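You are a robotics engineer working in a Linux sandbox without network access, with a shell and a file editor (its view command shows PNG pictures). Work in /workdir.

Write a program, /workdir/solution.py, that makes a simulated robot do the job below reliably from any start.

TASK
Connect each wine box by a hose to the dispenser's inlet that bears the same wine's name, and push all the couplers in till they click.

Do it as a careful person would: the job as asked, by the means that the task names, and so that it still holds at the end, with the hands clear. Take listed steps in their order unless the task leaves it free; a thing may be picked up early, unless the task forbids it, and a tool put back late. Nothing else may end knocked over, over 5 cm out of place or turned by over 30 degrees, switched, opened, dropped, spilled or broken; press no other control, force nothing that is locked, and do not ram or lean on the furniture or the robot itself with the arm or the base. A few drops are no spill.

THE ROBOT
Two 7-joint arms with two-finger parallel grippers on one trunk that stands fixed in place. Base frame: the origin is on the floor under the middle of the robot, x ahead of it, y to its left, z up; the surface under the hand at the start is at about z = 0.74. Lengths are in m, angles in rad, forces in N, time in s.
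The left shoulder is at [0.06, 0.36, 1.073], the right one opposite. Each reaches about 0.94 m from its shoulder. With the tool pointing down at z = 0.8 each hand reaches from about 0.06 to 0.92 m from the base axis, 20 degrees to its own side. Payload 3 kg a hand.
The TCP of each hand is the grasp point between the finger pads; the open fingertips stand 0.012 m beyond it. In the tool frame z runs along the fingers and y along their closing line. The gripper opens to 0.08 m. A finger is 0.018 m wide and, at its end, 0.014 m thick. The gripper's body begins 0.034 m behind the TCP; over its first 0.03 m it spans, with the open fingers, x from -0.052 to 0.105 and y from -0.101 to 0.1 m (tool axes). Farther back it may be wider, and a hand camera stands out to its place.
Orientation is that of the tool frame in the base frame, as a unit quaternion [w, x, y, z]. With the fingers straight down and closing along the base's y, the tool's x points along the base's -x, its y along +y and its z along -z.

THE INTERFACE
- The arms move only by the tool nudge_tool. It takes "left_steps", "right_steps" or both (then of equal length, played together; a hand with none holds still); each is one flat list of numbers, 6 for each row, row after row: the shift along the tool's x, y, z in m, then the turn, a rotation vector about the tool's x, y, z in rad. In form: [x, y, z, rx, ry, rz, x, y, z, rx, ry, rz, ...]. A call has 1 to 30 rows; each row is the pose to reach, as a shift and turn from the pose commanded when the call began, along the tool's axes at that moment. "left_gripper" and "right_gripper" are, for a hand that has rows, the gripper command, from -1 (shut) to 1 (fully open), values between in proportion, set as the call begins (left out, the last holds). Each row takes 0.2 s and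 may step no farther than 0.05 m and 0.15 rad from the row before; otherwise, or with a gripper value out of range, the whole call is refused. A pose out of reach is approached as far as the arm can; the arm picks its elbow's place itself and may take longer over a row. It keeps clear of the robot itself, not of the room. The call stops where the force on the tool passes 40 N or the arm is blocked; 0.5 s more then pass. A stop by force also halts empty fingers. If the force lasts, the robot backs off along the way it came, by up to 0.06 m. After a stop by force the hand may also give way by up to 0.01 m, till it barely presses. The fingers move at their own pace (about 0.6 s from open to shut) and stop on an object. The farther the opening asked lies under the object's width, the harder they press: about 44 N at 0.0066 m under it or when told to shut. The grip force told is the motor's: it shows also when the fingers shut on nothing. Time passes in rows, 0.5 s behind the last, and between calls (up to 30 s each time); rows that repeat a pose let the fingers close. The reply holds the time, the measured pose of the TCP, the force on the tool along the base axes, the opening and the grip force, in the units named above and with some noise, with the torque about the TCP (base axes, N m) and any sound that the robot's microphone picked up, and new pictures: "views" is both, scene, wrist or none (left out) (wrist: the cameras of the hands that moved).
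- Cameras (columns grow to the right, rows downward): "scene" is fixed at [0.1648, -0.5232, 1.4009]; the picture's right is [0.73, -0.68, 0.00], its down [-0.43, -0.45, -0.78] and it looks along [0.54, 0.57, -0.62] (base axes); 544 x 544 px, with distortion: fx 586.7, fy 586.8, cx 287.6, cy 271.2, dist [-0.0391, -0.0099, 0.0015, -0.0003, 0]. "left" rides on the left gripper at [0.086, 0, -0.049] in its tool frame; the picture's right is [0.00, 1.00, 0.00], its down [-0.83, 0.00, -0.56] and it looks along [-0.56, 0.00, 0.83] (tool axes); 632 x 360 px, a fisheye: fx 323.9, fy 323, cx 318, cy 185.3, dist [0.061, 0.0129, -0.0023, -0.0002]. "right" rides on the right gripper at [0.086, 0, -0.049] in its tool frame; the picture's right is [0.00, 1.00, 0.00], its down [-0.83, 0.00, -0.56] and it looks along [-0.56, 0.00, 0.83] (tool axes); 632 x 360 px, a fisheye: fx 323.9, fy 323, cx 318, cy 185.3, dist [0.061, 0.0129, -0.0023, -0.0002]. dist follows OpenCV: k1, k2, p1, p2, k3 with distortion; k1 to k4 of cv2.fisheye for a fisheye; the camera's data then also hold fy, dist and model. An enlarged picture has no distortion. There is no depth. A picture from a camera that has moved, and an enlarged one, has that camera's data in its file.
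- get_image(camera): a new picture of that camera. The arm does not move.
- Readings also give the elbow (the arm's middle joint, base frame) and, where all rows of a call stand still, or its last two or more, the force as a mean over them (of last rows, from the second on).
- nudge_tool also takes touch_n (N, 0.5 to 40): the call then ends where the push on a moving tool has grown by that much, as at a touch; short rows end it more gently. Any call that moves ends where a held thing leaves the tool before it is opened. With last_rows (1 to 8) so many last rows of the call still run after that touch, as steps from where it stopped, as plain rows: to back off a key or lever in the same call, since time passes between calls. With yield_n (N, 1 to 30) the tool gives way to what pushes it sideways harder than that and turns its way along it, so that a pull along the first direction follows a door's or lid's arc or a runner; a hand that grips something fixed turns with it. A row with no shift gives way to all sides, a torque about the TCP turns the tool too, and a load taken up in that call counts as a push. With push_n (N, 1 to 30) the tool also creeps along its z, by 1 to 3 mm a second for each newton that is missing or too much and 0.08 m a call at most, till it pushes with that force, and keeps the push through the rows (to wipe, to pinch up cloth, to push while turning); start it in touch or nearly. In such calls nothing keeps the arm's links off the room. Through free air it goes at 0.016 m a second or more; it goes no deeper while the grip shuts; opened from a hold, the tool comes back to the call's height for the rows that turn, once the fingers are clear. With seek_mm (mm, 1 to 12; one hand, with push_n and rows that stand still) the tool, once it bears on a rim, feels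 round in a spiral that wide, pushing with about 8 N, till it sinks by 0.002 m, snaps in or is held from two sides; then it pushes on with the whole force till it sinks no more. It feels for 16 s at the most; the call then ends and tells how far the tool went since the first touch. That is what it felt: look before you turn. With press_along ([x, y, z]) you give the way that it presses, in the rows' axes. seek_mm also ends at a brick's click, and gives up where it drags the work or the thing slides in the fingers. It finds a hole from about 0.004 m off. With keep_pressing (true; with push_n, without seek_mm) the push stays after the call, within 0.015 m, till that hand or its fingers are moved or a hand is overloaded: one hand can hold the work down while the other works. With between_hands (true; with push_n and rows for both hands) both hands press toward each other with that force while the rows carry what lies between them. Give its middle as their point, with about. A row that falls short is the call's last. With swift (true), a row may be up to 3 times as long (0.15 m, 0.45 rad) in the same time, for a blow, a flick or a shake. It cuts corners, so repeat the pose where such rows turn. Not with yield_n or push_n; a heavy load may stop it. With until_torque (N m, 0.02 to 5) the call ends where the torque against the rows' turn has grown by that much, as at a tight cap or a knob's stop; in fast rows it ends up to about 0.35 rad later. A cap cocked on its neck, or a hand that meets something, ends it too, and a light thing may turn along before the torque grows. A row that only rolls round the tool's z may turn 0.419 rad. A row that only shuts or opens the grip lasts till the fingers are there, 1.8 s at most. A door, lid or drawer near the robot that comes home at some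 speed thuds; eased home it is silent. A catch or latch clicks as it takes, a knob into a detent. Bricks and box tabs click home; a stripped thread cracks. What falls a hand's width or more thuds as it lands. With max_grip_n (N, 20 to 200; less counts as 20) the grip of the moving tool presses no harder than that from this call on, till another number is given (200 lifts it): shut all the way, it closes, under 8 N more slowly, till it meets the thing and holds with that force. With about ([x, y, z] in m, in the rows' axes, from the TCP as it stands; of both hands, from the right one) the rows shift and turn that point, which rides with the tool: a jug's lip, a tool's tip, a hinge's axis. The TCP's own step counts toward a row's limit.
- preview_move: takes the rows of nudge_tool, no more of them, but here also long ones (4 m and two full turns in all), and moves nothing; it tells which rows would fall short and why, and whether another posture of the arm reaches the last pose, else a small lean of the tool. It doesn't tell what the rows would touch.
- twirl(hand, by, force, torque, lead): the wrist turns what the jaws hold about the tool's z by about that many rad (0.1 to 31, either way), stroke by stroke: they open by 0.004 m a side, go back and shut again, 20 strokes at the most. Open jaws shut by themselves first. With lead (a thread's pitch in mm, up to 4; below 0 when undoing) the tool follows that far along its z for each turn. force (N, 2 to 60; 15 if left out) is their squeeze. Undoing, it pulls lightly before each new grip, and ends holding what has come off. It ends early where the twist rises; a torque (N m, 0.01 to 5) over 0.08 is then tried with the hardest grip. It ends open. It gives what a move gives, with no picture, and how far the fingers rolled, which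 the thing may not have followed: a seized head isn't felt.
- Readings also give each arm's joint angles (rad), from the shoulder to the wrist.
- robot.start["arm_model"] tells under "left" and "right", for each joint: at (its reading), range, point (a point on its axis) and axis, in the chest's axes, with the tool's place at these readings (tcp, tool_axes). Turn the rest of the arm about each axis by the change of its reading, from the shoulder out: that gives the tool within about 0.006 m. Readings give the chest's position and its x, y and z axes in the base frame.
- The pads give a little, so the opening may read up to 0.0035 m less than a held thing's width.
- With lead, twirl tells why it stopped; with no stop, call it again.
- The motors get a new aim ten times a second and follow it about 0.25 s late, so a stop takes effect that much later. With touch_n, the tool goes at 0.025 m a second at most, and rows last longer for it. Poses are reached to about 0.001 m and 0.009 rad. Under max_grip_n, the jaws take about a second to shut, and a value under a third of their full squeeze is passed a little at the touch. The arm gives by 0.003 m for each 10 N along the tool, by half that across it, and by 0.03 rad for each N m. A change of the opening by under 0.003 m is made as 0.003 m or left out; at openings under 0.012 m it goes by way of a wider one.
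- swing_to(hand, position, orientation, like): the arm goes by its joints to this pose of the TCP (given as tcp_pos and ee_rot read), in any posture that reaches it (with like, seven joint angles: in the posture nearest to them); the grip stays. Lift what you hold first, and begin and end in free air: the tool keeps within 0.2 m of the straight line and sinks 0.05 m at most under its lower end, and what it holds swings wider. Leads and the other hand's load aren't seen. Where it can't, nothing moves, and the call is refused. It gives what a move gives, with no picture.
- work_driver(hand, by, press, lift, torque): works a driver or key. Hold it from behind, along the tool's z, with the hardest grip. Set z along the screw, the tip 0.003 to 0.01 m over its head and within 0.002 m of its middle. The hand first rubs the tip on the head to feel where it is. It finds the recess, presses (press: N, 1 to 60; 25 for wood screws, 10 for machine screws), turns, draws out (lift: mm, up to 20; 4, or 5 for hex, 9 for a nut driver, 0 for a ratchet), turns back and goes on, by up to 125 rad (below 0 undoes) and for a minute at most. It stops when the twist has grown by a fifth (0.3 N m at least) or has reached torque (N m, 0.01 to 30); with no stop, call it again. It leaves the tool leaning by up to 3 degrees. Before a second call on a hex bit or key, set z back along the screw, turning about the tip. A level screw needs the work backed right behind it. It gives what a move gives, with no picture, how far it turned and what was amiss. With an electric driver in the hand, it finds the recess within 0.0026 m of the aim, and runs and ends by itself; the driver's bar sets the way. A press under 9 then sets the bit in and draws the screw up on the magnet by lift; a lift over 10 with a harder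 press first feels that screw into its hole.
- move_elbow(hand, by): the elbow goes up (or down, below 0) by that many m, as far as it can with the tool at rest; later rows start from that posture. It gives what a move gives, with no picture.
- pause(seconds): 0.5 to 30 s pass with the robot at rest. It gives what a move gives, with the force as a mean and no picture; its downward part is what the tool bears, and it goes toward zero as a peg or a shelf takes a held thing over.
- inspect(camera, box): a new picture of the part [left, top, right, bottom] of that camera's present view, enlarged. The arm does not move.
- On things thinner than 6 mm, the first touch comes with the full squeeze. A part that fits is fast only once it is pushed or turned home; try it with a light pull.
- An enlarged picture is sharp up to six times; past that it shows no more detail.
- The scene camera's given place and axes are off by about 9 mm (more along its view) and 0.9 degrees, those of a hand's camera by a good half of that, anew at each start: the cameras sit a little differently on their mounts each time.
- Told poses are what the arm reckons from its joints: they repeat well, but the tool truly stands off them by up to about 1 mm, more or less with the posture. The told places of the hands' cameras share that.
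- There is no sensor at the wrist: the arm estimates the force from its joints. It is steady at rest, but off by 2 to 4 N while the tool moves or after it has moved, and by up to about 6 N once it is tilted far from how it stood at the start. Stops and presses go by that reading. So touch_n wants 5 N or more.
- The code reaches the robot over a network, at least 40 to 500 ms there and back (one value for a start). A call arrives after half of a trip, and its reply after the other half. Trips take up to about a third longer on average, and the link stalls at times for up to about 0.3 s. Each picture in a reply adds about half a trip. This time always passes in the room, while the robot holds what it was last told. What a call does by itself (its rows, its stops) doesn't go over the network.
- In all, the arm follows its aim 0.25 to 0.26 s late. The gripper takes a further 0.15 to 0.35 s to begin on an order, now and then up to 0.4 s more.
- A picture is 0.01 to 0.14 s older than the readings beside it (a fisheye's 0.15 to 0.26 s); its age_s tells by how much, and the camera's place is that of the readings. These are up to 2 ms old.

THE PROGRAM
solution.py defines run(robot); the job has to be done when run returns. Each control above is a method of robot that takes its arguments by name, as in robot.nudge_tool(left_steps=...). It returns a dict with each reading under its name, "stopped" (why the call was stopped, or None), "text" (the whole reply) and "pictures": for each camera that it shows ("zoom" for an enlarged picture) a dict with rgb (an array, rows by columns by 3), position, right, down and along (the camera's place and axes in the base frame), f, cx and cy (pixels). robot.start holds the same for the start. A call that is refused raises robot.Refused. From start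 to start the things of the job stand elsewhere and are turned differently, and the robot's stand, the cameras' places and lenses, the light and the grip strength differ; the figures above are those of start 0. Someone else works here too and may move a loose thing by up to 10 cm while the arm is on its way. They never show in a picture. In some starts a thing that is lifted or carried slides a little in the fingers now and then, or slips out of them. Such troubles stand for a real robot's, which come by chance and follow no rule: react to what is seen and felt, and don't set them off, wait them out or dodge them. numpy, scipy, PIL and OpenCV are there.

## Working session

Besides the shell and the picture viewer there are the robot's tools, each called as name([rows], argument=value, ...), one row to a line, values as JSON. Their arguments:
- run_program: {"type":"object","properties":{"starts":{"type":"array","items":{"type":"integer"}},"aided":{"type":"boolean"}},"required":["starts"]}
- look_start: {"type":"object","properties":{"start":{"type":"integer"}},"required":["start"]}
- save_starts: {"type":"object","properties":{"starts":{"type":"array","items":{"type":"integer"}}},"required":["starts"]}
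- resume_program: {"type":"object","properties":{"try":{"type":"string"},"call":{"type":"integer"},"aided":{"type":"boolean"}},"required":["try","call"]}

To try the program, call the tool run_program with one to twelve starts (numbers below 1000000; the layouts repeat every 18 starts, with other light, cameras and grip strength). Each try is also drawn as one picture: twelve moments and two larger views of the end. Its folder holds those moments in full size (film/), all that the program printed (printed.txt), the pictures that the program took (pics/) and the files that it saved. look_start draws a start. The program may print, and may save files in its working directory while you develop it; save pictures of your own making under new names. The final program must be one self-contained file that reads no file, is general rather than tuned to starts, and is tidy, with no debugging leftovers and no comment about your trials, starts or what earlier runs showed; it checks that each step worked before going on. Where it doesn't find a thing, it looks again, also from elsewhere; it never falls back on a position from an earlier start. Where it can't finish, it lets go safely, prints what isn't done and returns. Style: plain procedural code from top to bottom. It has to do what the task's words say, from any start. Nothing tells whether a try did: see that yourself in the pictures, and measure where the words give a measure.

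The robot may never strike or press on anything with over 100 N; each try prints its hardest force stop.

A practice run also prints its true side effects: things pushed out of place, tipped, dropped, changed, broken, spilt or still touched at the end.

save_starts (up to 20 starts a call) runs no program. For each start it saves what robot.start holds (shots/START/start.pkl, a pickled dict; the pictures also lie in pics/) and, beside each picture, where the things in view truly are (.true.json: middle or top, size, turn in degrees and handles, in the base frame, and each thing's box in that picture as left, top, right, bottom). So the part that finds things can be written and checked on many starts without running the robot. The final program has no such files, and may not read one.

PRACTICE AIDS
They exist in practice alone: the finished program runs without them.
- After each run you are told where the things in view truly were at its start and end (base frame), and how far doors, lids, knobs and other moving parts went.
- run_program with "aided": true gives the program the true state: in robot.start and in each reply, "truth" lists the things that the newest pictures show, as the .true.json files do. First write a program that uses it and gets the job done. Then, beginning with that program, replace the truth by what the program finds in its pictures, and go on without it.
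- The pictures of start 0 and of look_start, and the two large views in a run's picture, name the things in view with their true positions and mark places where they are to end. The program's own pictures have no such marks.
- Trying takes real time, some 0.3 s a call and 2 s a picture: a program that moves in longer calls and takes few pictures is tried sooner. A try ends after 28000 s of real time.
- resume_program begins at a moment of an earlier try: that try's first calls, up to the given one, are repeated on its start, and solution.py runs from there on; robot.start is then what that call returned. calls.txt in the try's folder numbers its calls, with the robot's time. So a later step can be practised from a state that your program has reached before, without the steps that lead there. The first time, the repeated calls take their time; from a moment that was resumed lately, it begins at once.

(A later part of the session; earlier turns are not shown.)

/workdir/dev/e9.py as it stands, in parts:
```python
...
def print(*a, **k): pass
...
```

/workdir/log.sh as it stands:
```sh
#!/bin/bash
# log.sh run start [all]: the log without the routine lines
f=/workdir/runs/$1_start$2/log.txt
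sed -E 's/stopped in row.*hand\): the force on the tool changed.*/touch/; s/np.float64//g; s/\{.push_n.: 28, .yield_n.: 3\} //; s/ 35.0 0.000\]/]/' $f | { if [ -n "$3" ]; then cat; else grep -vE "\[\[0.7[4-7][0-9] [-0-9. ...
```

View /workdir/runs/026_start116/film.png

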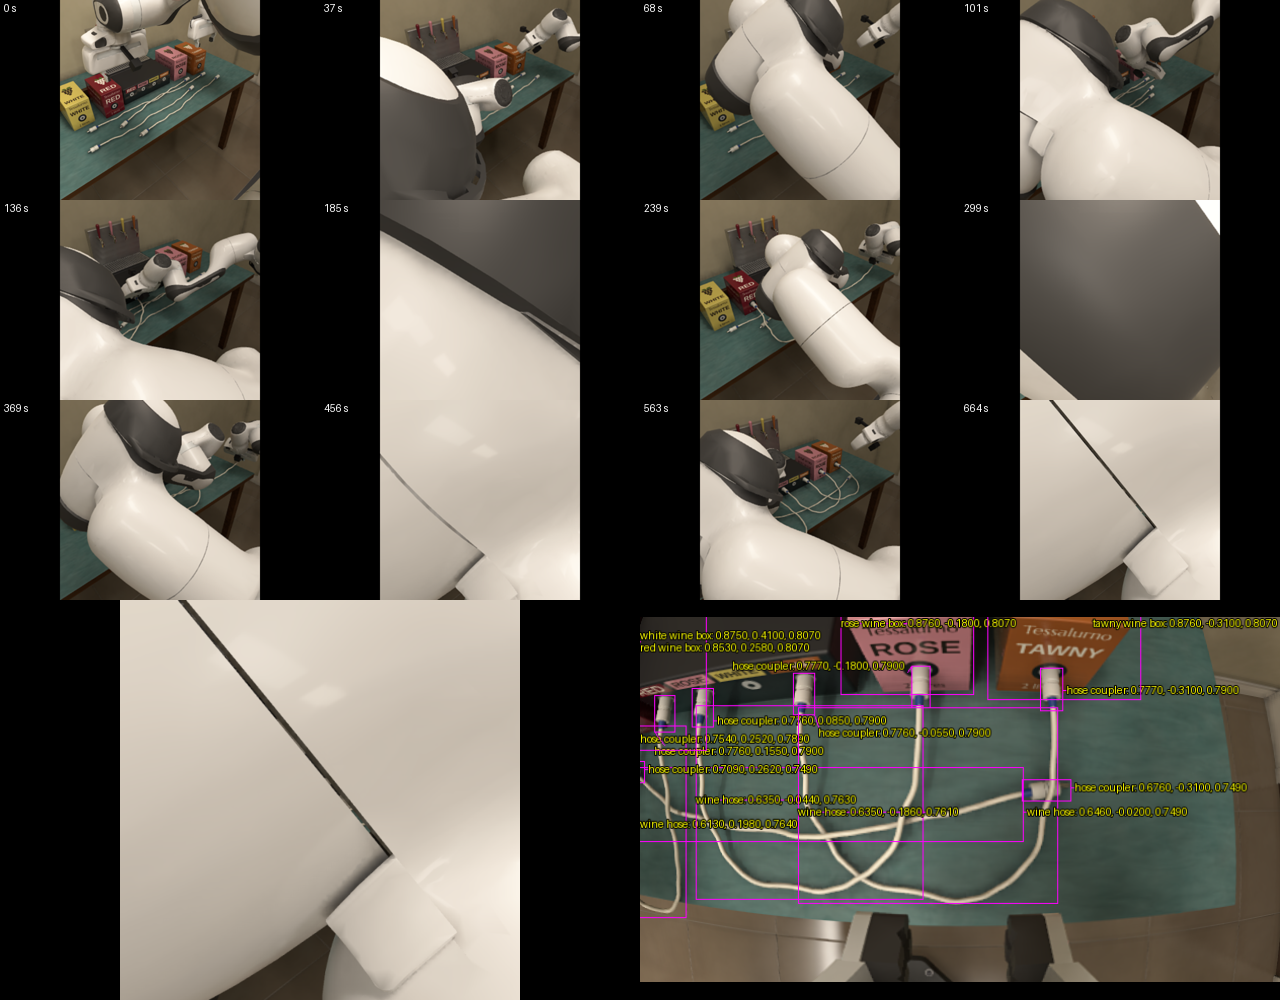

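```bash
cd /workdir && W=200 ./log.sh 026 116 all | sed -n '/^  456/,/^  514/p'; ls runs/026_start116/pics | sed -n '95,135p' | tr '\n' ' '; grep -n "4[5-9][0-9]\.[0-9]" runs/026_start116/calls.txt | cut -c1-120 | head -50
```

```text
  456 === pair [0.409 0.015]
  456 offers [(1.0 l [74 27]) (6.1 r [68 -30])]
  460 look down left [0.742 0.270 66.0] found [0.741 0.269 63.0]
  460 grasp left [0.735 0.267 0.756 18.0] gap 0.045 cost 4.0 twist -45.0
  469 landed [0.018 -0.554 0.100]
  472 grip gap 0.032
  472 lay down left [0.630 0.229 15.0]
  477    ! left [[0.703 0.258 0.821 17.2 35.0 0.496]] touch
  485 look down left [0.703 0.257 60.0] found [0.760 0.250 2.0]
  487 look down left [0.760 0.250 2.0] found [0.747 0.251 5.0]
  487 grasp left [0.743 0.250 0.756 0.000 42.0 0.000] gap 0.080 cost 1.4 twist -5.0
  497    ! left [[0.743 0.252 0.777 0.083 42.3 0.214]] touch
  497 landed [0.492 1.3 20.8]
  500 look down left [0.747 0.251 5.0] found [0.750 0.251 1.0]
  500 grasp left [0.745 0.251 0.756 -4.0 42.0 0.000] gap 0.060 cost 5.5 twist -5.0
  508    ! left [[0.747 0.251 0.778 -4.0 42.2 -0.175]] touch
  508 landed [1.2 -0.071 21.2]
  511 swing left [-1.4 0.333 1.6 2.4 -1.6 0.384 -1.6] [-1.4 0.829 1.7 2.4 -1.8 0.822 -1.7]
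  514 === pair [0.409 0.015]
201_left.json 201_left.png 203_left.json 203_left.png 205_left.json 205_left.png 211_zoom.json 211_zoom.png 216_zoom.json 216_zoom.png 217_left.json 217_left.png 218_zoom.json 218_zoom.png 223_zoom.json 223_zoom.png 224_left.json 224_left.png 225_zoom.json 225_zoom.png 238_zoom.json 238_zoom.png 239_right.json 239_right.png 240_zoom.json 240_zoom.png 252_left.json 252_left.png 253_right.json 253_right.png 255_left.json 255_left.png 268_left.json 268_left.png 270_left.json 270_left.png 276_left.json 276_left.png 285_left.json 285_left.png 286_right.json 211:211 450.6 s nudge_tool
212:212 452.4 s nudge_tool
213:213 453.5 s move_elbow
214:214 455.0 s nudge_tool
215:215 456.4 s nudge_tool
216:216 456.4 s get_image
217:217 456.5 s get_image
218:218 459.8 s nudge_tool
219:219 459.9 s get_image
220:220 461.4 s nudge_tool
221:221 467.1 s nudge_tool
222:222 469.1 s nudge_tool
223:223 470.7 s nudge_tool
224:224 472.5 s nudge_tool
225:225 474.7 s nudge_tool
226:226 477.1 s nudge_tool
227:227 480.2 s nudge_tool
228:228 481.2 s nudge_tool
229:229 482.7 s nudge_tool
230:230 485.2 s nudge_tool
231:231 485.3 s get_image
232:232 487.1 s nudge_tool
233:233 487.1 s get_image
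234:234 490.0 s nudge_tool
235:235 495.7 s nudge_tool
236:236 496.9 s nudge_tool
237:237 498.2 s nudge_tool
238:238 499.6 s nudge_tool
239:239 499.6 s get_image
```

```bash
cd /workdir && cat dev/mont.py; python3 dev/mont.py v/m.png 2 1 runs/026_start116/pics/{252_left,253_right,255_left,268_left,270_left,276_left}.png
```

```text
import sys, glob, os
from PIL import Image
# mont.py out cols scale files...
out, cols, scale = sys.argv[1], int(sys.argv[2]), float(sys.argv[3])
ims=[Image.open(f).convert('RGB') for f in sys.argv[4:]]
ims=[i.resize((int(i.width*scale),int(i.height*scale)),Image.LANCZOS) for i in ims]
rows=[ims[i:i+cols] for i in range(0,len(ims),cols)]
W=max(sum(i.width for i in r) for r in rows); H=sum(max(i.height for i in r) for r in rows)
M=Image.new('RGB',(W,H)); y=0
for r in rows:
    x=0
    for i in r: M.paste(i,(x,y)); x+=i.width
    y+=max(i.height for i in r)
M.save(out)
```

View /workdir/v/m.png

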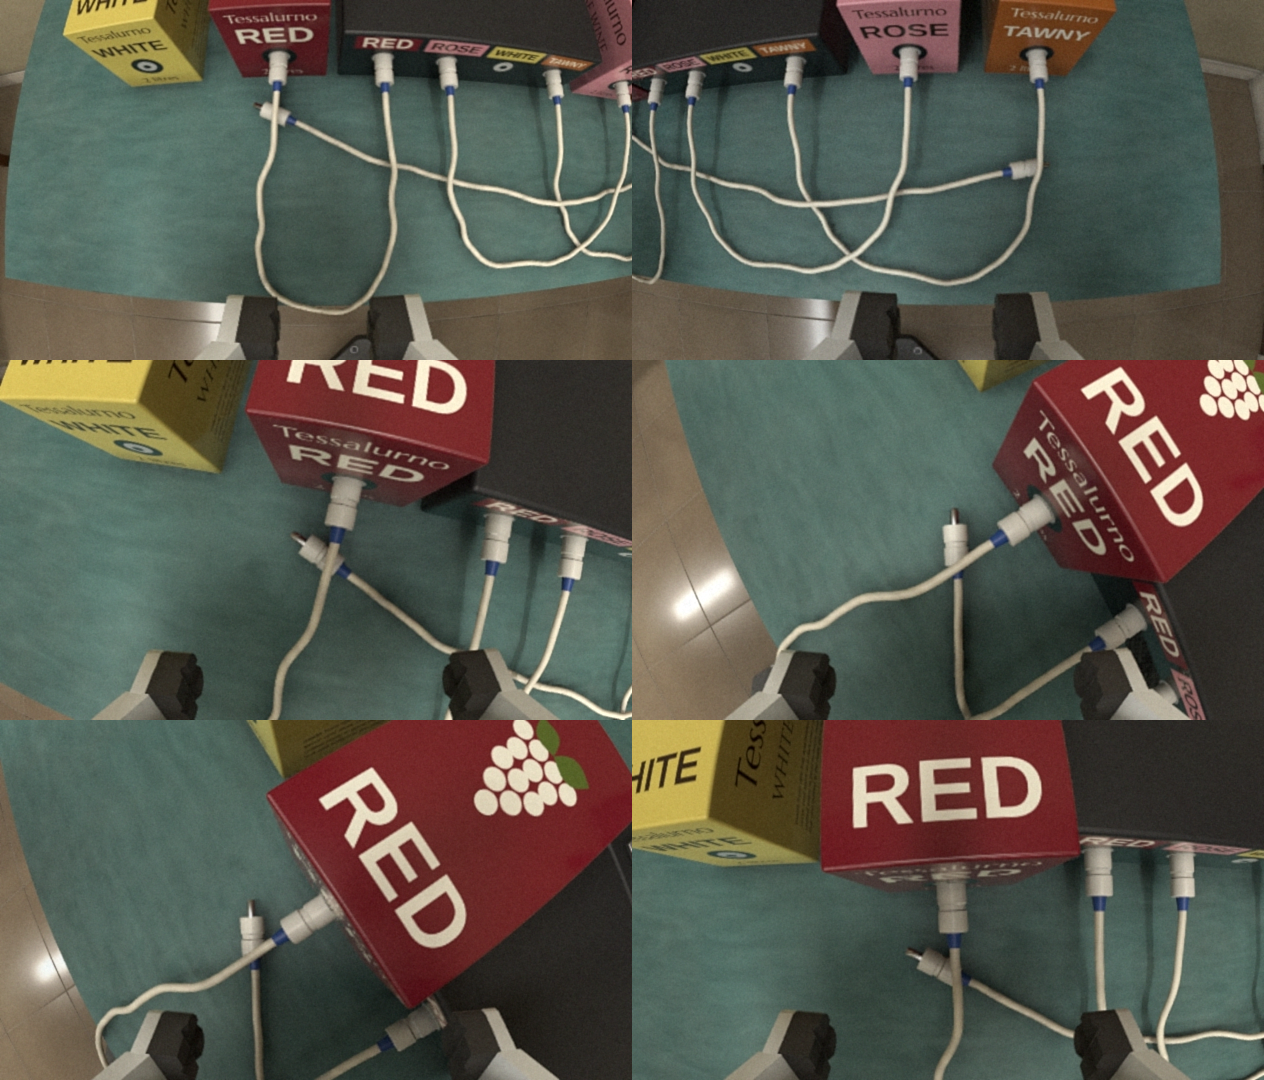

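```bash
cd /workdir && ./log.sh 026 117 | grep -v "grip .* tip" | head -90
```

```text
   78 === pair [0.216 0.104]
   81 offers [(-2.1 l [56 22]) (-0.900 l [61 21]) (-0.300 l [67 29]) (1.7 r [63 -38]) (1.9 r [66 -30]) (2.1 r [70 -25])]
   87 grasp left [0.559 0.212 0.756 89.0] gap 0.023 cost 0.530 twist 0.000
  119 drawn to [0.620 0.475] moved [[0.566 -0.098 -93.0]] length [0.576] 0.270 [-1.0 -1.9 3.0]
  124 grasp right [0.566 -0.093 0.756 -91.0] gap 0.027 cost 0.270 twist 0.000
  213 === pair [0.034 -0.227]
  213 offers [(-0.300 r [63 -38]) (-0.100 r [66 -30]) (0.100 r [70 -25]) (4.5 l [62 21]) (4.7 l [67 29])]
  219 grasp right [0.632 -0.377 0.756 -87.0] gap 0.027 cost 0.270 twist 0.000
  245 drawn to [0.620 -0.505] moved [[0.615 0.068 88.0]] length [0.573] 0.270 [-0.300 1.0 -0.700]
  249 grasp left [0.615 0.065 0.756 88.0] gap 0.027 cost 0.270 twist 0.000
  332 === pair [-0.105 -0.370]
  332 offers [(-0.000 r [66 -30]) (4.7 l [67 29])]
  338 grasp right [0.661 -0.291 0.756 -100.0] gap 0.034 cost 0.451 twist -10.0
  371 drawn to [0.620 -0.576] moved [[0.655 -0.004 82.0]] length [0.574] 0.270 [-1.1 -0.400 -1.0]
  375 grasp left [0.655 -0.009 0.756 83.0] gap 0.027 cost 0.270 twist 0.000
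  444 push short -19.7 [-9.5 33.5 -0.244] [-26.9 2.2 1.5] heard: snap
  457 === pair [0.359 -0.036]
  457 offers [(10.9 r [70 -25])]
  461 grasp right [0.696 -0.248 0.761 -30.0] gap 0.080 cost 12.0 twist 65.0
  474 grip gap 0.040
  474 lay down right [0.610 -0.253 -25.0]
  484    ! right [[0.607 -0.250 0.761 -25.0 35.1 0.531]] touch
  490 grasp right [0.608 -0.253 0.756 -97.0] gap 0.027 cost 0.270 twist 0.000
  512 drawn to [0.620 -0.288] moved [[0.755 0.267 74.0]] length [0.571] None [-1.5 3.2 -1.0]
  514 drawn to [0.620 -0.313] moved [[0.750 0.243 72.0]] length [0.571] None [1.4 5.5 -2.4]
  518    ! right [[0.620 -0.338 0.826 -79.4 34.6 0.005]] touch
  518 lay down right [0.580 -0.368 -75.0]
  520    ! right [[0.612 -0.335 0.826 -78.4 35.2 -0.186]] touch
  523    ! right [[0.612 -0.337 0.763 -78.4 35.3 0.393]] touch
  532 === pair [0.359 -0.035]
  532 offers [(1.0 l [74 22]) (5.4 r [61 -35]) (7.6 r [70 -20])]
  536 grasp left [0.734 0.218 0.756 20.0 42.0 0.000] gap 0.080 cost 5.0 twist -50.0
  563    ! right left [[0.621 -0.199 0.830 0.481 38.4 0.682] [0.714 0.270 0.828 30.6 40.2 0.561]] touch
  566    ! left [[0.696 0.304 0.827 39.6 40.9 0.352]] touch
  566 lay down left [0.690 0.364 45.0]
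  568    ! left [[0.696 0.306 0.827 39.5 40.0 0.054]] touch
  569    ! left [[0.698 0.306 0.824 40.2 40.0 0.160]] touch
  570    ! left [[0.698 0.307 0.823 40.6 40.1 0.261]]  [heard: thud] []
  576 === pair [0.359 -0.036]
  576 offers [(4.2 r [61 -23])]
  583 grasp right [0.610 -0.227 0.756 -122.0] gap 0.045 cost 2.5 twist -30.0
  587    ! right [[0.611 -0.227 0.892 -122.2 34.9 0.695]] touch
  589 grasp right [0.611 -0.227 0.756 -134.0] gap 0.045 cost 5.3 twist -40.0
  594    ! right [[0.611 -0.227 0.868 -134.1 34.8 0.062]] touch
  596 grasp right [0.604 -0.227 0.756 -37.0] gap 0.060 cost 8.3 twist 55.0
  602    ! right [[0.605 -0.227 0.881 -36.9 35.3 0.022]] touch
  607 === pair [0.359 -0.036]
  607 offers [(5.5 r [63 -18]) (12.3 r [61 -23])]
  610 grasp right [0.623 -0.182 0.756 -9.0] gap 0.023 cost 1.6 twist 5.0
  618    ! right [[0.624 -0.182 0.780 -9.0 35.0 0.181]] stopped in row 7 (right hand): the force on the tool passed its limit  [] []
  621 grasp right [0.623 -0.181 0.756 -8.0] gap 0.023 cost 5.6 twist 5.0
  630    ! right [[0.624 -0.179 0.780 -8.2 35.1 -0.052]] touch
  633 grasp right [0.622 -0.181 0.756 -7.0] gap 0.023 cost 9.6 twist 5.0
  641    ! right [[0.623 -0.179 0.780 -6.9 35.0 0.358]] stopped in row 7 (right hand): the force on the tool passed its limit  [] []
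  647 === pair [0.359 -0.035]
  647 offers [(8.4 l [63 -18]) (10.6 r [63 -18]) (12.3 r [61 -23])]
  653 grasp left [0.619 -0.181 0.761 -23.0] gap 0.023 cost 14.7 twist -5.0
  662    ! left [[0.620 -0.181 0.781 -22.8 35.1 -0.536]] touch
  665 grasp left [0.621 -0.182 0.761 7.0] gap 0.034 cost 16.8 twist 20.0
  669    ! left [[0.621 -0.183 0.881 7.0 35.4 -0.420]] touch
  671 grasp left [0.622 -0.177 0.761 -39.0] gap 0.045 cost 19.6 twist -25.0
  676    ! left [[0.621 -0.177 0.882 -38.5 35.3 0.367]] touch
```

```bash
cd /workdir && ./log.sh 026 113 | grep -v "grip .* tip" | head -120
```

```text
   87 === pair [0.172 0.055]
   87 offers [(-1.1 l [60 29]) (-0.200 l [66 18]) (-0.100 l [73 21]) (0.200 r [57 -39]) (1.9 r [64 -38]) (2.0 r [68 -39]) (2.0 r [63 -3
   94 grasp left [0.598 0.288 0.756 93.0] gap 0.027 cost 0.270 twist 0.000
  126 drawn to [0.620 0.475] moved [[0.617 -0.099 -87.0]] length [0.574] 0.270 [-2.1 -1.9 -0.400]
  130 grasp right [0.617 -0.094 0.756 -85.0] gap 0.027 cost 0.270 twist 0.000
  215 push short -15.7 [-2.3 33.7 -0.608] [-28.4 -0.300 2.3] heard: snap
  231 === pair [-0.015 -0.276]
  231 offers [(-1.8 r [57 -39]) (-0.100 r [64 -38]) (0.000 r [68 -39]) (3.4 l [56 20]) (6.3 l [66 18])]
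  238 grasp right [0.570 -0.379 0.756 -90.0] gap 0.027 cost 0.270 twist 0.000
  282 drawn to [0.620 -0.655] moved [[0.623 -0.080 87.0]] length [0.576] 0.451 [-1.7 0.500 -0.100]
  287 grasp left [0.623 -0.085 0.756 78.0] gap 0.034 cost 0.451 twist -10.0
  366 push short -12.8 [5.4 33.2 0.175] [-26.7 0.100 1.8] 
  369 push short -14.6 [5.3 33.2 0.208] [-26.6 -0.100 3.1] 
  372 push short -15.8 [5.0 33.1 0.198] [-27.2 -1.5 2.9] 
  390 lay down right [0.630 -0.517 -60.0]
  398    ! right [[0.628 -0.512 0.760 -59.9 35.0 -0.128]] touch
  405 again right [0.628 -0.512 0.760] [[0.622 -0.504 -83.0]]
  409 grasp right [0.623 -0.499 0.756 -84.0] gap 0.027 cost 0.270 twist 0.000
  460 lay down right [0.670 -0.516 -60.0]
  468    ! right [[0.669 -0.512 0.762 -59.9 35.0 -0.128]] touch
  474 again right [0.668 -0.511 0.761] [[0.662 -0.498 -81.0]]
  477 grasp right [0.662 -0.494 0.756 -81.0] gap 0.027 cost 0.270 twist 0.000
  528 lay down right [0.670 -0.516 -60.0]
  536    ! right [[0.668 -0.513 0.763 -60.4 34.8 0.065]] touch
  542 again right [0.667 -0.513 0.761] [[0.663 -0.501 -82.0]]
  545 grasp right [0.663 -0.497 0.756 -80.0] gap 0.027 cost 0.270 twist 0.000
  561 lay down right [0.620 -0.537 -75.0]
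  603 === pair [-0.016 -0.276]
  608 again right [0.620 -0.533 0.757] [[0.614 -0.496 -85.0]]
  610 grasp right [0.615 -0.493 0.756 -85.0] gap 0.027 cost 0.270 twist 0.000
  662 push short -15.1 [5.1 32.1 -0.512] [-25.4 0.300 2.4] heard: snap
  673 === pair [-0.155 -0.410]
  673 offers [(-0.200 r [64 -38]) (-0.100 r [68 -40]) (7.0 l [66 18])]
  680 grasp right [0.638 -0.372 0.756 -103.0] gap 0.027 cost 0.270 twist 0.000
  715 drawn to [0.620 -0.626] moved [[0.756 -0.074 63.0]] length [0.569] 3.6 [-0.600 -0.500 -0.200]
  718 drawn to [0.620 -0.651] moved [[0.756 -0.100 64.0]] length [0.568] 3.9 [-1.8 1.3 -0.500]
  721 grasp left [0.754 -0.104 0.756 14.0] gap 0.060 cost 4.4 twist -50.0
  736 grip gap 0.032
  736 lay down left [0.680 -0.100 -5.0]
  752 grasp left [0.673 -0.102 0.756 53.0] gap 0.034 cost 0.368 twist -5.0
  842 === pair [0.304 -0.085]
  842 offers [(2.0 l [66 18]) (5.0 r [68 -40])]
  850 grasp left [0.658 0.173 0.756 72.0] gap 0.080 cost 4.0 twist -30.0
  879    ! left [[0.637 0.338 0.825 76.6 34.7 0.445]] touch
  879 lay down left [0.630 0.288 75.0]
  896 === pair [0.321 -0.085]
  896 offers [(-1.5 l [72 22]) (-0.300 l [63 30]) (5.2 r [69 -28]) (7.9 r [72 22])]
  901 grasp left [0.697 0.224 0.756 -14.0] gap 0.027 cost 0.270 twist 0.000
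  911    ! left [[0.697 0.223 0.780 -14.2 35.5 -0.174]] touch
  914 grasp left [0.702 0.223 0.756 -28.0] gap 0.034 cost 2.6 twist -15.0
  924    ! left [[0.702 0.223 0.780 -28.2 35.4 -0.099]] touch
  928 grasp left [0.700 0.224 0.756 2.0] gap 0.034 cost 4.6 twist 15.0
  938    ! left [[0.699 0.223 0.780 1.7 35.4 -0.051]] touch
  951    ! left [[0.747 0.317 0.849 4.1 34.8 -1.6]] touch
  959    ! left [[0.748 0.317 0.851 4.5 35.2 -0.949]] touch
  967    ! left [[0.747 0.319 0.852 4.5 35.3 -0.119]] stopped in row 2 (left hand): the force on the tool passed its limit a [] []
  974    ! left [[0.748 0.318 0.851 3.9 34.9 -0.876]] touch
  981    ! left [[0.747 0.319 0.850 4.4 35.1 -0.912]] touch
  988    ! left [[0.747 0.317 0.850 4.4 35.0 -0.908]] touch
  996    ! left [[0.748 0.319 0.850 4.0 35.3 -1.0]] touch
 1004    ! left [[0.748 0.318 0.850 4.4 35.1 -1.2]] touch
 1020    ! left [[0.748 0.319 0.850 4.2 34.9 -1.2]] touch
 1027    ! left [[0.749 0.318 0.851 4.3 35.0 -0.764]] touch
 1034    ! left [[0.748 0.318 0.851 4.5 34.9 -0.686]] touch
 1042    ! left [[0.748 0.317 0.850 4.0 35.1 -0.665]] touch
 1049    ! left [[0.748 0.318 0.850 4.3 35.0 -0.983]] touch
 1056    ! left [[0.748 0.319 0.849 4.2 35.3 -0.849]] touch
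 1064    ! left [[0.748 0.318 0.850 4.1 35.2 -0.446]] touch
 1071    ! left [[0.748 0.318 0.849 4.0 35.1 -0.665]] touch
 1085    ! left [[0.747 0.318 0.848 4.2 34.9 -1.2]] touch
 1093    ! left [[0.748 0.318 0.849 4.1 35.1 -0.808]] touch
 1100    ! left [[0.748 0.318 0.849 4.5 35.1 -1.1]] touch
 1108    ! left [[0.748 0.318 0.849 4.0 34.9 -0.910]] touch
 1115    ! left [[0.748 0.318 0.848 4.4 35.3 -1.3]] touch
 1122    ! left [[0.748 0.320 0.849 4.5 35.1 -1.1]] touch
 1130    ! left [[0.748 0.318 0.849 4.2 35.1 -1.1]] touch
 1137    ! left [[0.748 0.319 0.849 4.2 34.9 -0.836]] touch
 1152    ! left [[0.747 0.317 0.849 4.9 35.2 -0.834]] touch
 1160    ! left [[0.747 0.318 0.849 4.9 35.3 -0.586]] touch
 1167    ! left [[0.748 0.318 0.849 4.8 35.2 -1.1]] touch
 1174    ! left [[0.748 0.317 0.849 4.9 35.3 -0.948]] touch
 1182    ! left [[0.748 0.317 0.849 4.9 35.0 -1.1]] touch
 1189    ! left [[0.747 0.317 0.848 4.4 35.0 -0.799]] touch
 1196    ! left [[0.748 0.318 0.848 4.5 35.1 -0.947]] touch
 1203    ! left [[0.747 0.318 0.849 5.0 35.2 -0.616]] touch
 1210 === pair [0.321 -0.085]
 1210 offers [(-0.300 l [63 30]) (-0.200 l [72 22]) (5.2 r [69 -28]) (10.2 r [72 22])]
 1216 grasp left [0.630 0.293 0.756 75.0] gap 0.027 cost 0.270 twist 0.000
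 1227    ! left [[0.631 0.292 0.763 75.2 34.5 -1.0]] touch
 1247 drawn to [0.620 0.475] moved [[0.650 -0.099 -83.0]] length [0.574] 0.451 [-2.7 -1.5 -0.900]
 1252 grasp right [0.649 -0.093 0.756 -93.0] gap 0.034 cost 0.451 twist -10.0
 1291 push short -12.9 [1.6 33.1 0.234] [-25.6 -3.2 3.9] heard: snap
 1350 lay down left [0.630 0.405 60.0]
 1358    ! left [[0.628 0.401 0.763 60.1 35.3 0.049]] touch
 1364 again left [0.628 0.401 0.763] [[0.624 0.399 80.0] [0.734 0.185 -20.0]]
 1368 grasp left [0.623 0.393 0.756 80.0] gap 0.027 cost 0.270 twist 0.000
 1444 lay down left [0.630 0.405 60.0]
 1458 again left [0.627 0.401 0.758] [[0.625 0.399 79.0] [0.735 0.185 -19.0]]
 1461 grasp left [0.625 0.396 0.756 79.0] gap 0.027 cost 0.270 twist 0.000
 1536 lay down left [0.630 0.404 60.0]
 1550 again left [0.628 0.400 0.758] [[0.626 0.399 78.0] [0.735 0.185 -19.0]]
 1553 grasp left [0.625 0.394 0.756 78.0] gap 0.027 cost 0.270 twist 0.000
 1569 lay down left [0.590 0.434 75.0]
 1610 === pair [0.322 -0.085]
 1615 again left [0.589 0.429 0.757] [[0.595 0.396 92.0]]
 1618 grasp left [0.595 0.392 0.756 91.0] gap 0.027 cost 0.270 twist 0.000
 1691 push short -15.2 [4.3 33.1 -0.802] [-24.9 1.6 2.1] heard: snap
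```

```bash
cd /workdir && W=170 ./log.sh 026 113 all | awk '$1>=325 && $1<=470' | grep -v "swing\|elbow"; echo ....;  W=170 ./log.sh 026 113 all | awk '$1>=545 && $1<=665' | grep -v "swing\|elbow"
```

```text
  325    ! left [[0.761 -0.015 0.799 -0.109 34.6 0.034]] touch
  325 slid -5.3 [-0.100 0.200 0.400]
  328    ! left [[0.769 -0.015 0.799 -0.219 33.8 0.067]]  [heard: snap] []
  328 push short -13.2 [-0.219 33.8 0.067] [-28.4 3.9 0.800] heard: snap
  336 plug right [0.788 -0.276 0.790] roll 0 room 0.015
  354 grip right tip [31.7 -1.2 -7.7] way [-0.586 1.2] match 0.614 free 17.4 gap 16.3
  354 socket [0.787 -0.276 0.790] 4.7 by [-0.961 -0.262 0.154] -0.791 sharp 0.652
  362    ! right [[0.759 -0.278 0.798 5.1 33.9 -0.119]] touch
  362 slid -3.4 [-1.4 -2.2 0.300]
  366 push short -12.8 [5.4 33.2 0.175] [-26.7 0.100 1.8] 
  369 push short -14.6 [5.3 33.2 0.208] [-26.6 -0.100 3.1] 
  372 push short -15.8 [5.0 33.1 0.198] [-27.2 -1.5 2.9] 
  375 plug right [0.787 -0.276 0.790] roll 0 room 0.018
  377 grip right tip [40.0 -0.455 -0.937] way [-3.3 -8.2] match 0.217 free 25.0 gap 16.3
  390 lay down right [0.630 -0.517 -60.0]
  398    ! right [[0.628 -0.512 0.760 -59.9 35.0 -0.128]] touch
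  405 again right [0.628 -0.512 0.760] [[0.622 -0.504 -83.0]]
  409 look down right [0.622 -0.504 -83.0] found [0.623 -0.504 -84.0]
  409 grasp right [0.623 -0.499 0.756 -84.0] gap 0.027 cost 0.270 twist 0.000
  421 landed [-0.570 -0.385 0.000]
  425 grip right tip [31.1 -0.136 -8.1] way [-0.138 0.540] match 0.552 free 16.9 gap 16.8
  425 plug right [0.787 -0.276 0.790] roll 0 room 0.018
  448 grip right tip [46.4 -0.337 2.4] way [-0.755 -3.1] match 0.323 free 31.7 gap 16.6
  460 lay down right [0.670 -0.516 -60.0]
  468    ! right [[0.669 -0.512 0.762 -59.9 35.0 -0.128]] touch
....
  545 look down right [0.663 -0.501 -82.0] found [0.664 -0.501 -80.0]
  545 grasp right [0.663 -0.497 0.756 -80.0] gap 0.027 cost 0.270 twist 0.000
  557 landed [0.141 -0.291 0.100]
  561 grip right tip [31.5 -0.144 -8.2] way [0.023 0.664] match 0.562 free 17.2 gap 16.6
  561 lay down right [0.620 -0.537 -75.0]
  583 ease right [0.744 -0.278 0.790] 4.5 depth 0.043 aim 4.5
  603 === pair [-0.016 -0.276]
  608 again right [0.620 -0.533 0.757] [[0.614 -0.496 -85.0]]
  610 look down right [0.614 -0.496 -85.0] found [0.615 -0.497 -85.0]
  610 grasp right [0.615 -0.493 0.756 -85.0] gap 0.027 cost 0.270 twist 0.000
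  623 landed [0.202 0.008 0.300]
  627 grip right tip [31.1 -0.067 -7.7] way [0.012 1.6] match 0.539 free 16.8 gap 16.8
  627 plug right [0.788 -0.276 0.790] roll 0 room 0.017
  650 grip right tip [31.6 -0.891 -7.2] way [-0.326 1.9] match 0.603 free 17.3 gap 16.8
  650 socket [0.787 -0.276 0.790] 4.6 by [-0.664 -0.358 0.247] 0.116 sharp 0.655
  659    ! right [[0.761 -0.278 0.798 4.9 33.3 0.224]] touch
  659 slid -5.4 [4.2 -1.0 1.0]
  662    ! right [[0.771 -0.272 0.798 5.1 32.1 -0.512]]  [heard: snap] []
  662 push short -15.1 [5.1 32.1 -0.512] [-25.4 0.300 2.4] heard: snap
```

```bash
cd /workdir && ls runs/026_start116/pics/*.png | xargs -n1 basename | sed -n '28,56p' | tr '\n' ' '; python3 dev/mont.py v/m.png 2 1 runs/026_start116/pics/{168_left,169_right}.png 2>/dev/null
```

```text
107_left.png 108_right.png 110_right.png 118_zoom.png 123_left.png 125_left.png 127_left.png 134_zoom.png 139_zoom.png 140_left.png 141_zoom.png 154_zoom.png 155_right.png 156_zoom.png 170_left.png 171_right.png 174_right.png 187_right.png 194_zoom.png 198_left.png 201_left.png 203_left.png 205_left.png 211_zoom.png 216_zoom.png 217_left.png 218_zoom.png 223_zoom.png 224_left.png 
```

```bash
cd /workdir && python3 dev/mont.py v/m.png 2 1 runs/026_start116/pics/{170_left,171_right,174_right,187_right,198_left,203_left}.png
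```

```text
(no output)
```

View /workdir/v/m.png

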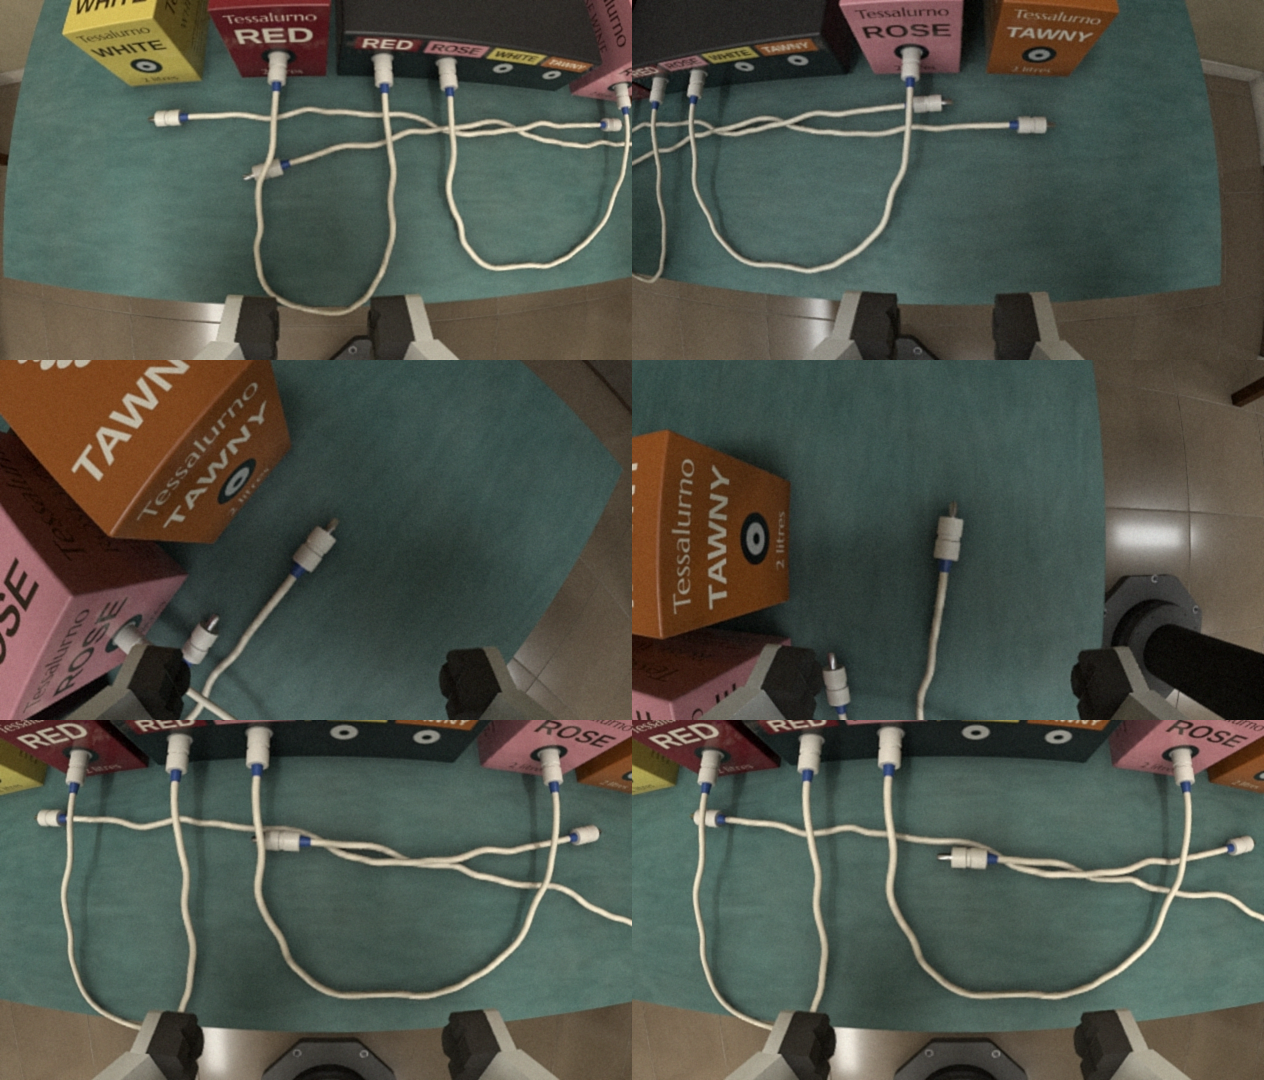

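```bash
cd /workdir && cat > dev/at.py <<'EOF'
import sys, glob, json, os
# at.py run start t0 t1: pictures taken between these times
run, start, t0, t1 = sys.argv[1], sys.argv[2], float(sys.argv[3]), float(sys.argv[4])
d = f"runs/{run}_start{start}"
calls = [l.split() for l in open(d + "/calls.txt") if l[0].isdigit()]
times = [float(c[1]) for c in calls if c[3] in ("get_image", "inspect")]
pics = [p for p in sorted(glob.glob(d + "/pics/*.png"), key=lambda p: int(os.path.basename(p).split("_")[0])) if not os.path.basename(p).startswith("000")]
kinds = sys.argv[5:] or ["left", "right"]
out = [(p, t) for p, t in zip(pics, times) if t0 <= t <= t1 and any(k in os.path.basename(p) for k in kinds)]
print(" ".join(f"{os.path.basename(p)}@{t:.0f}" for p, t in out), len(pics), len(times), file=sys.stderr)
print(" ".join(p for p, t in out))
EOF
python3 dev/mont.py v/m.png 2 1 $(python3 dev/at.py 026 113 840 897); python3 dev/mont.py v/m2.png 2 1 $(python3 dev/at.py 026 117 455 492)
```

```text
374_left.png@842 375_right.png@842 377_left.png@851 387_left.png@880 395_left.png@896 396_right.png@897 171 171
240_left.png@457 241_right.png@458 243_right.png@462 256_right.png@490 86 86
```

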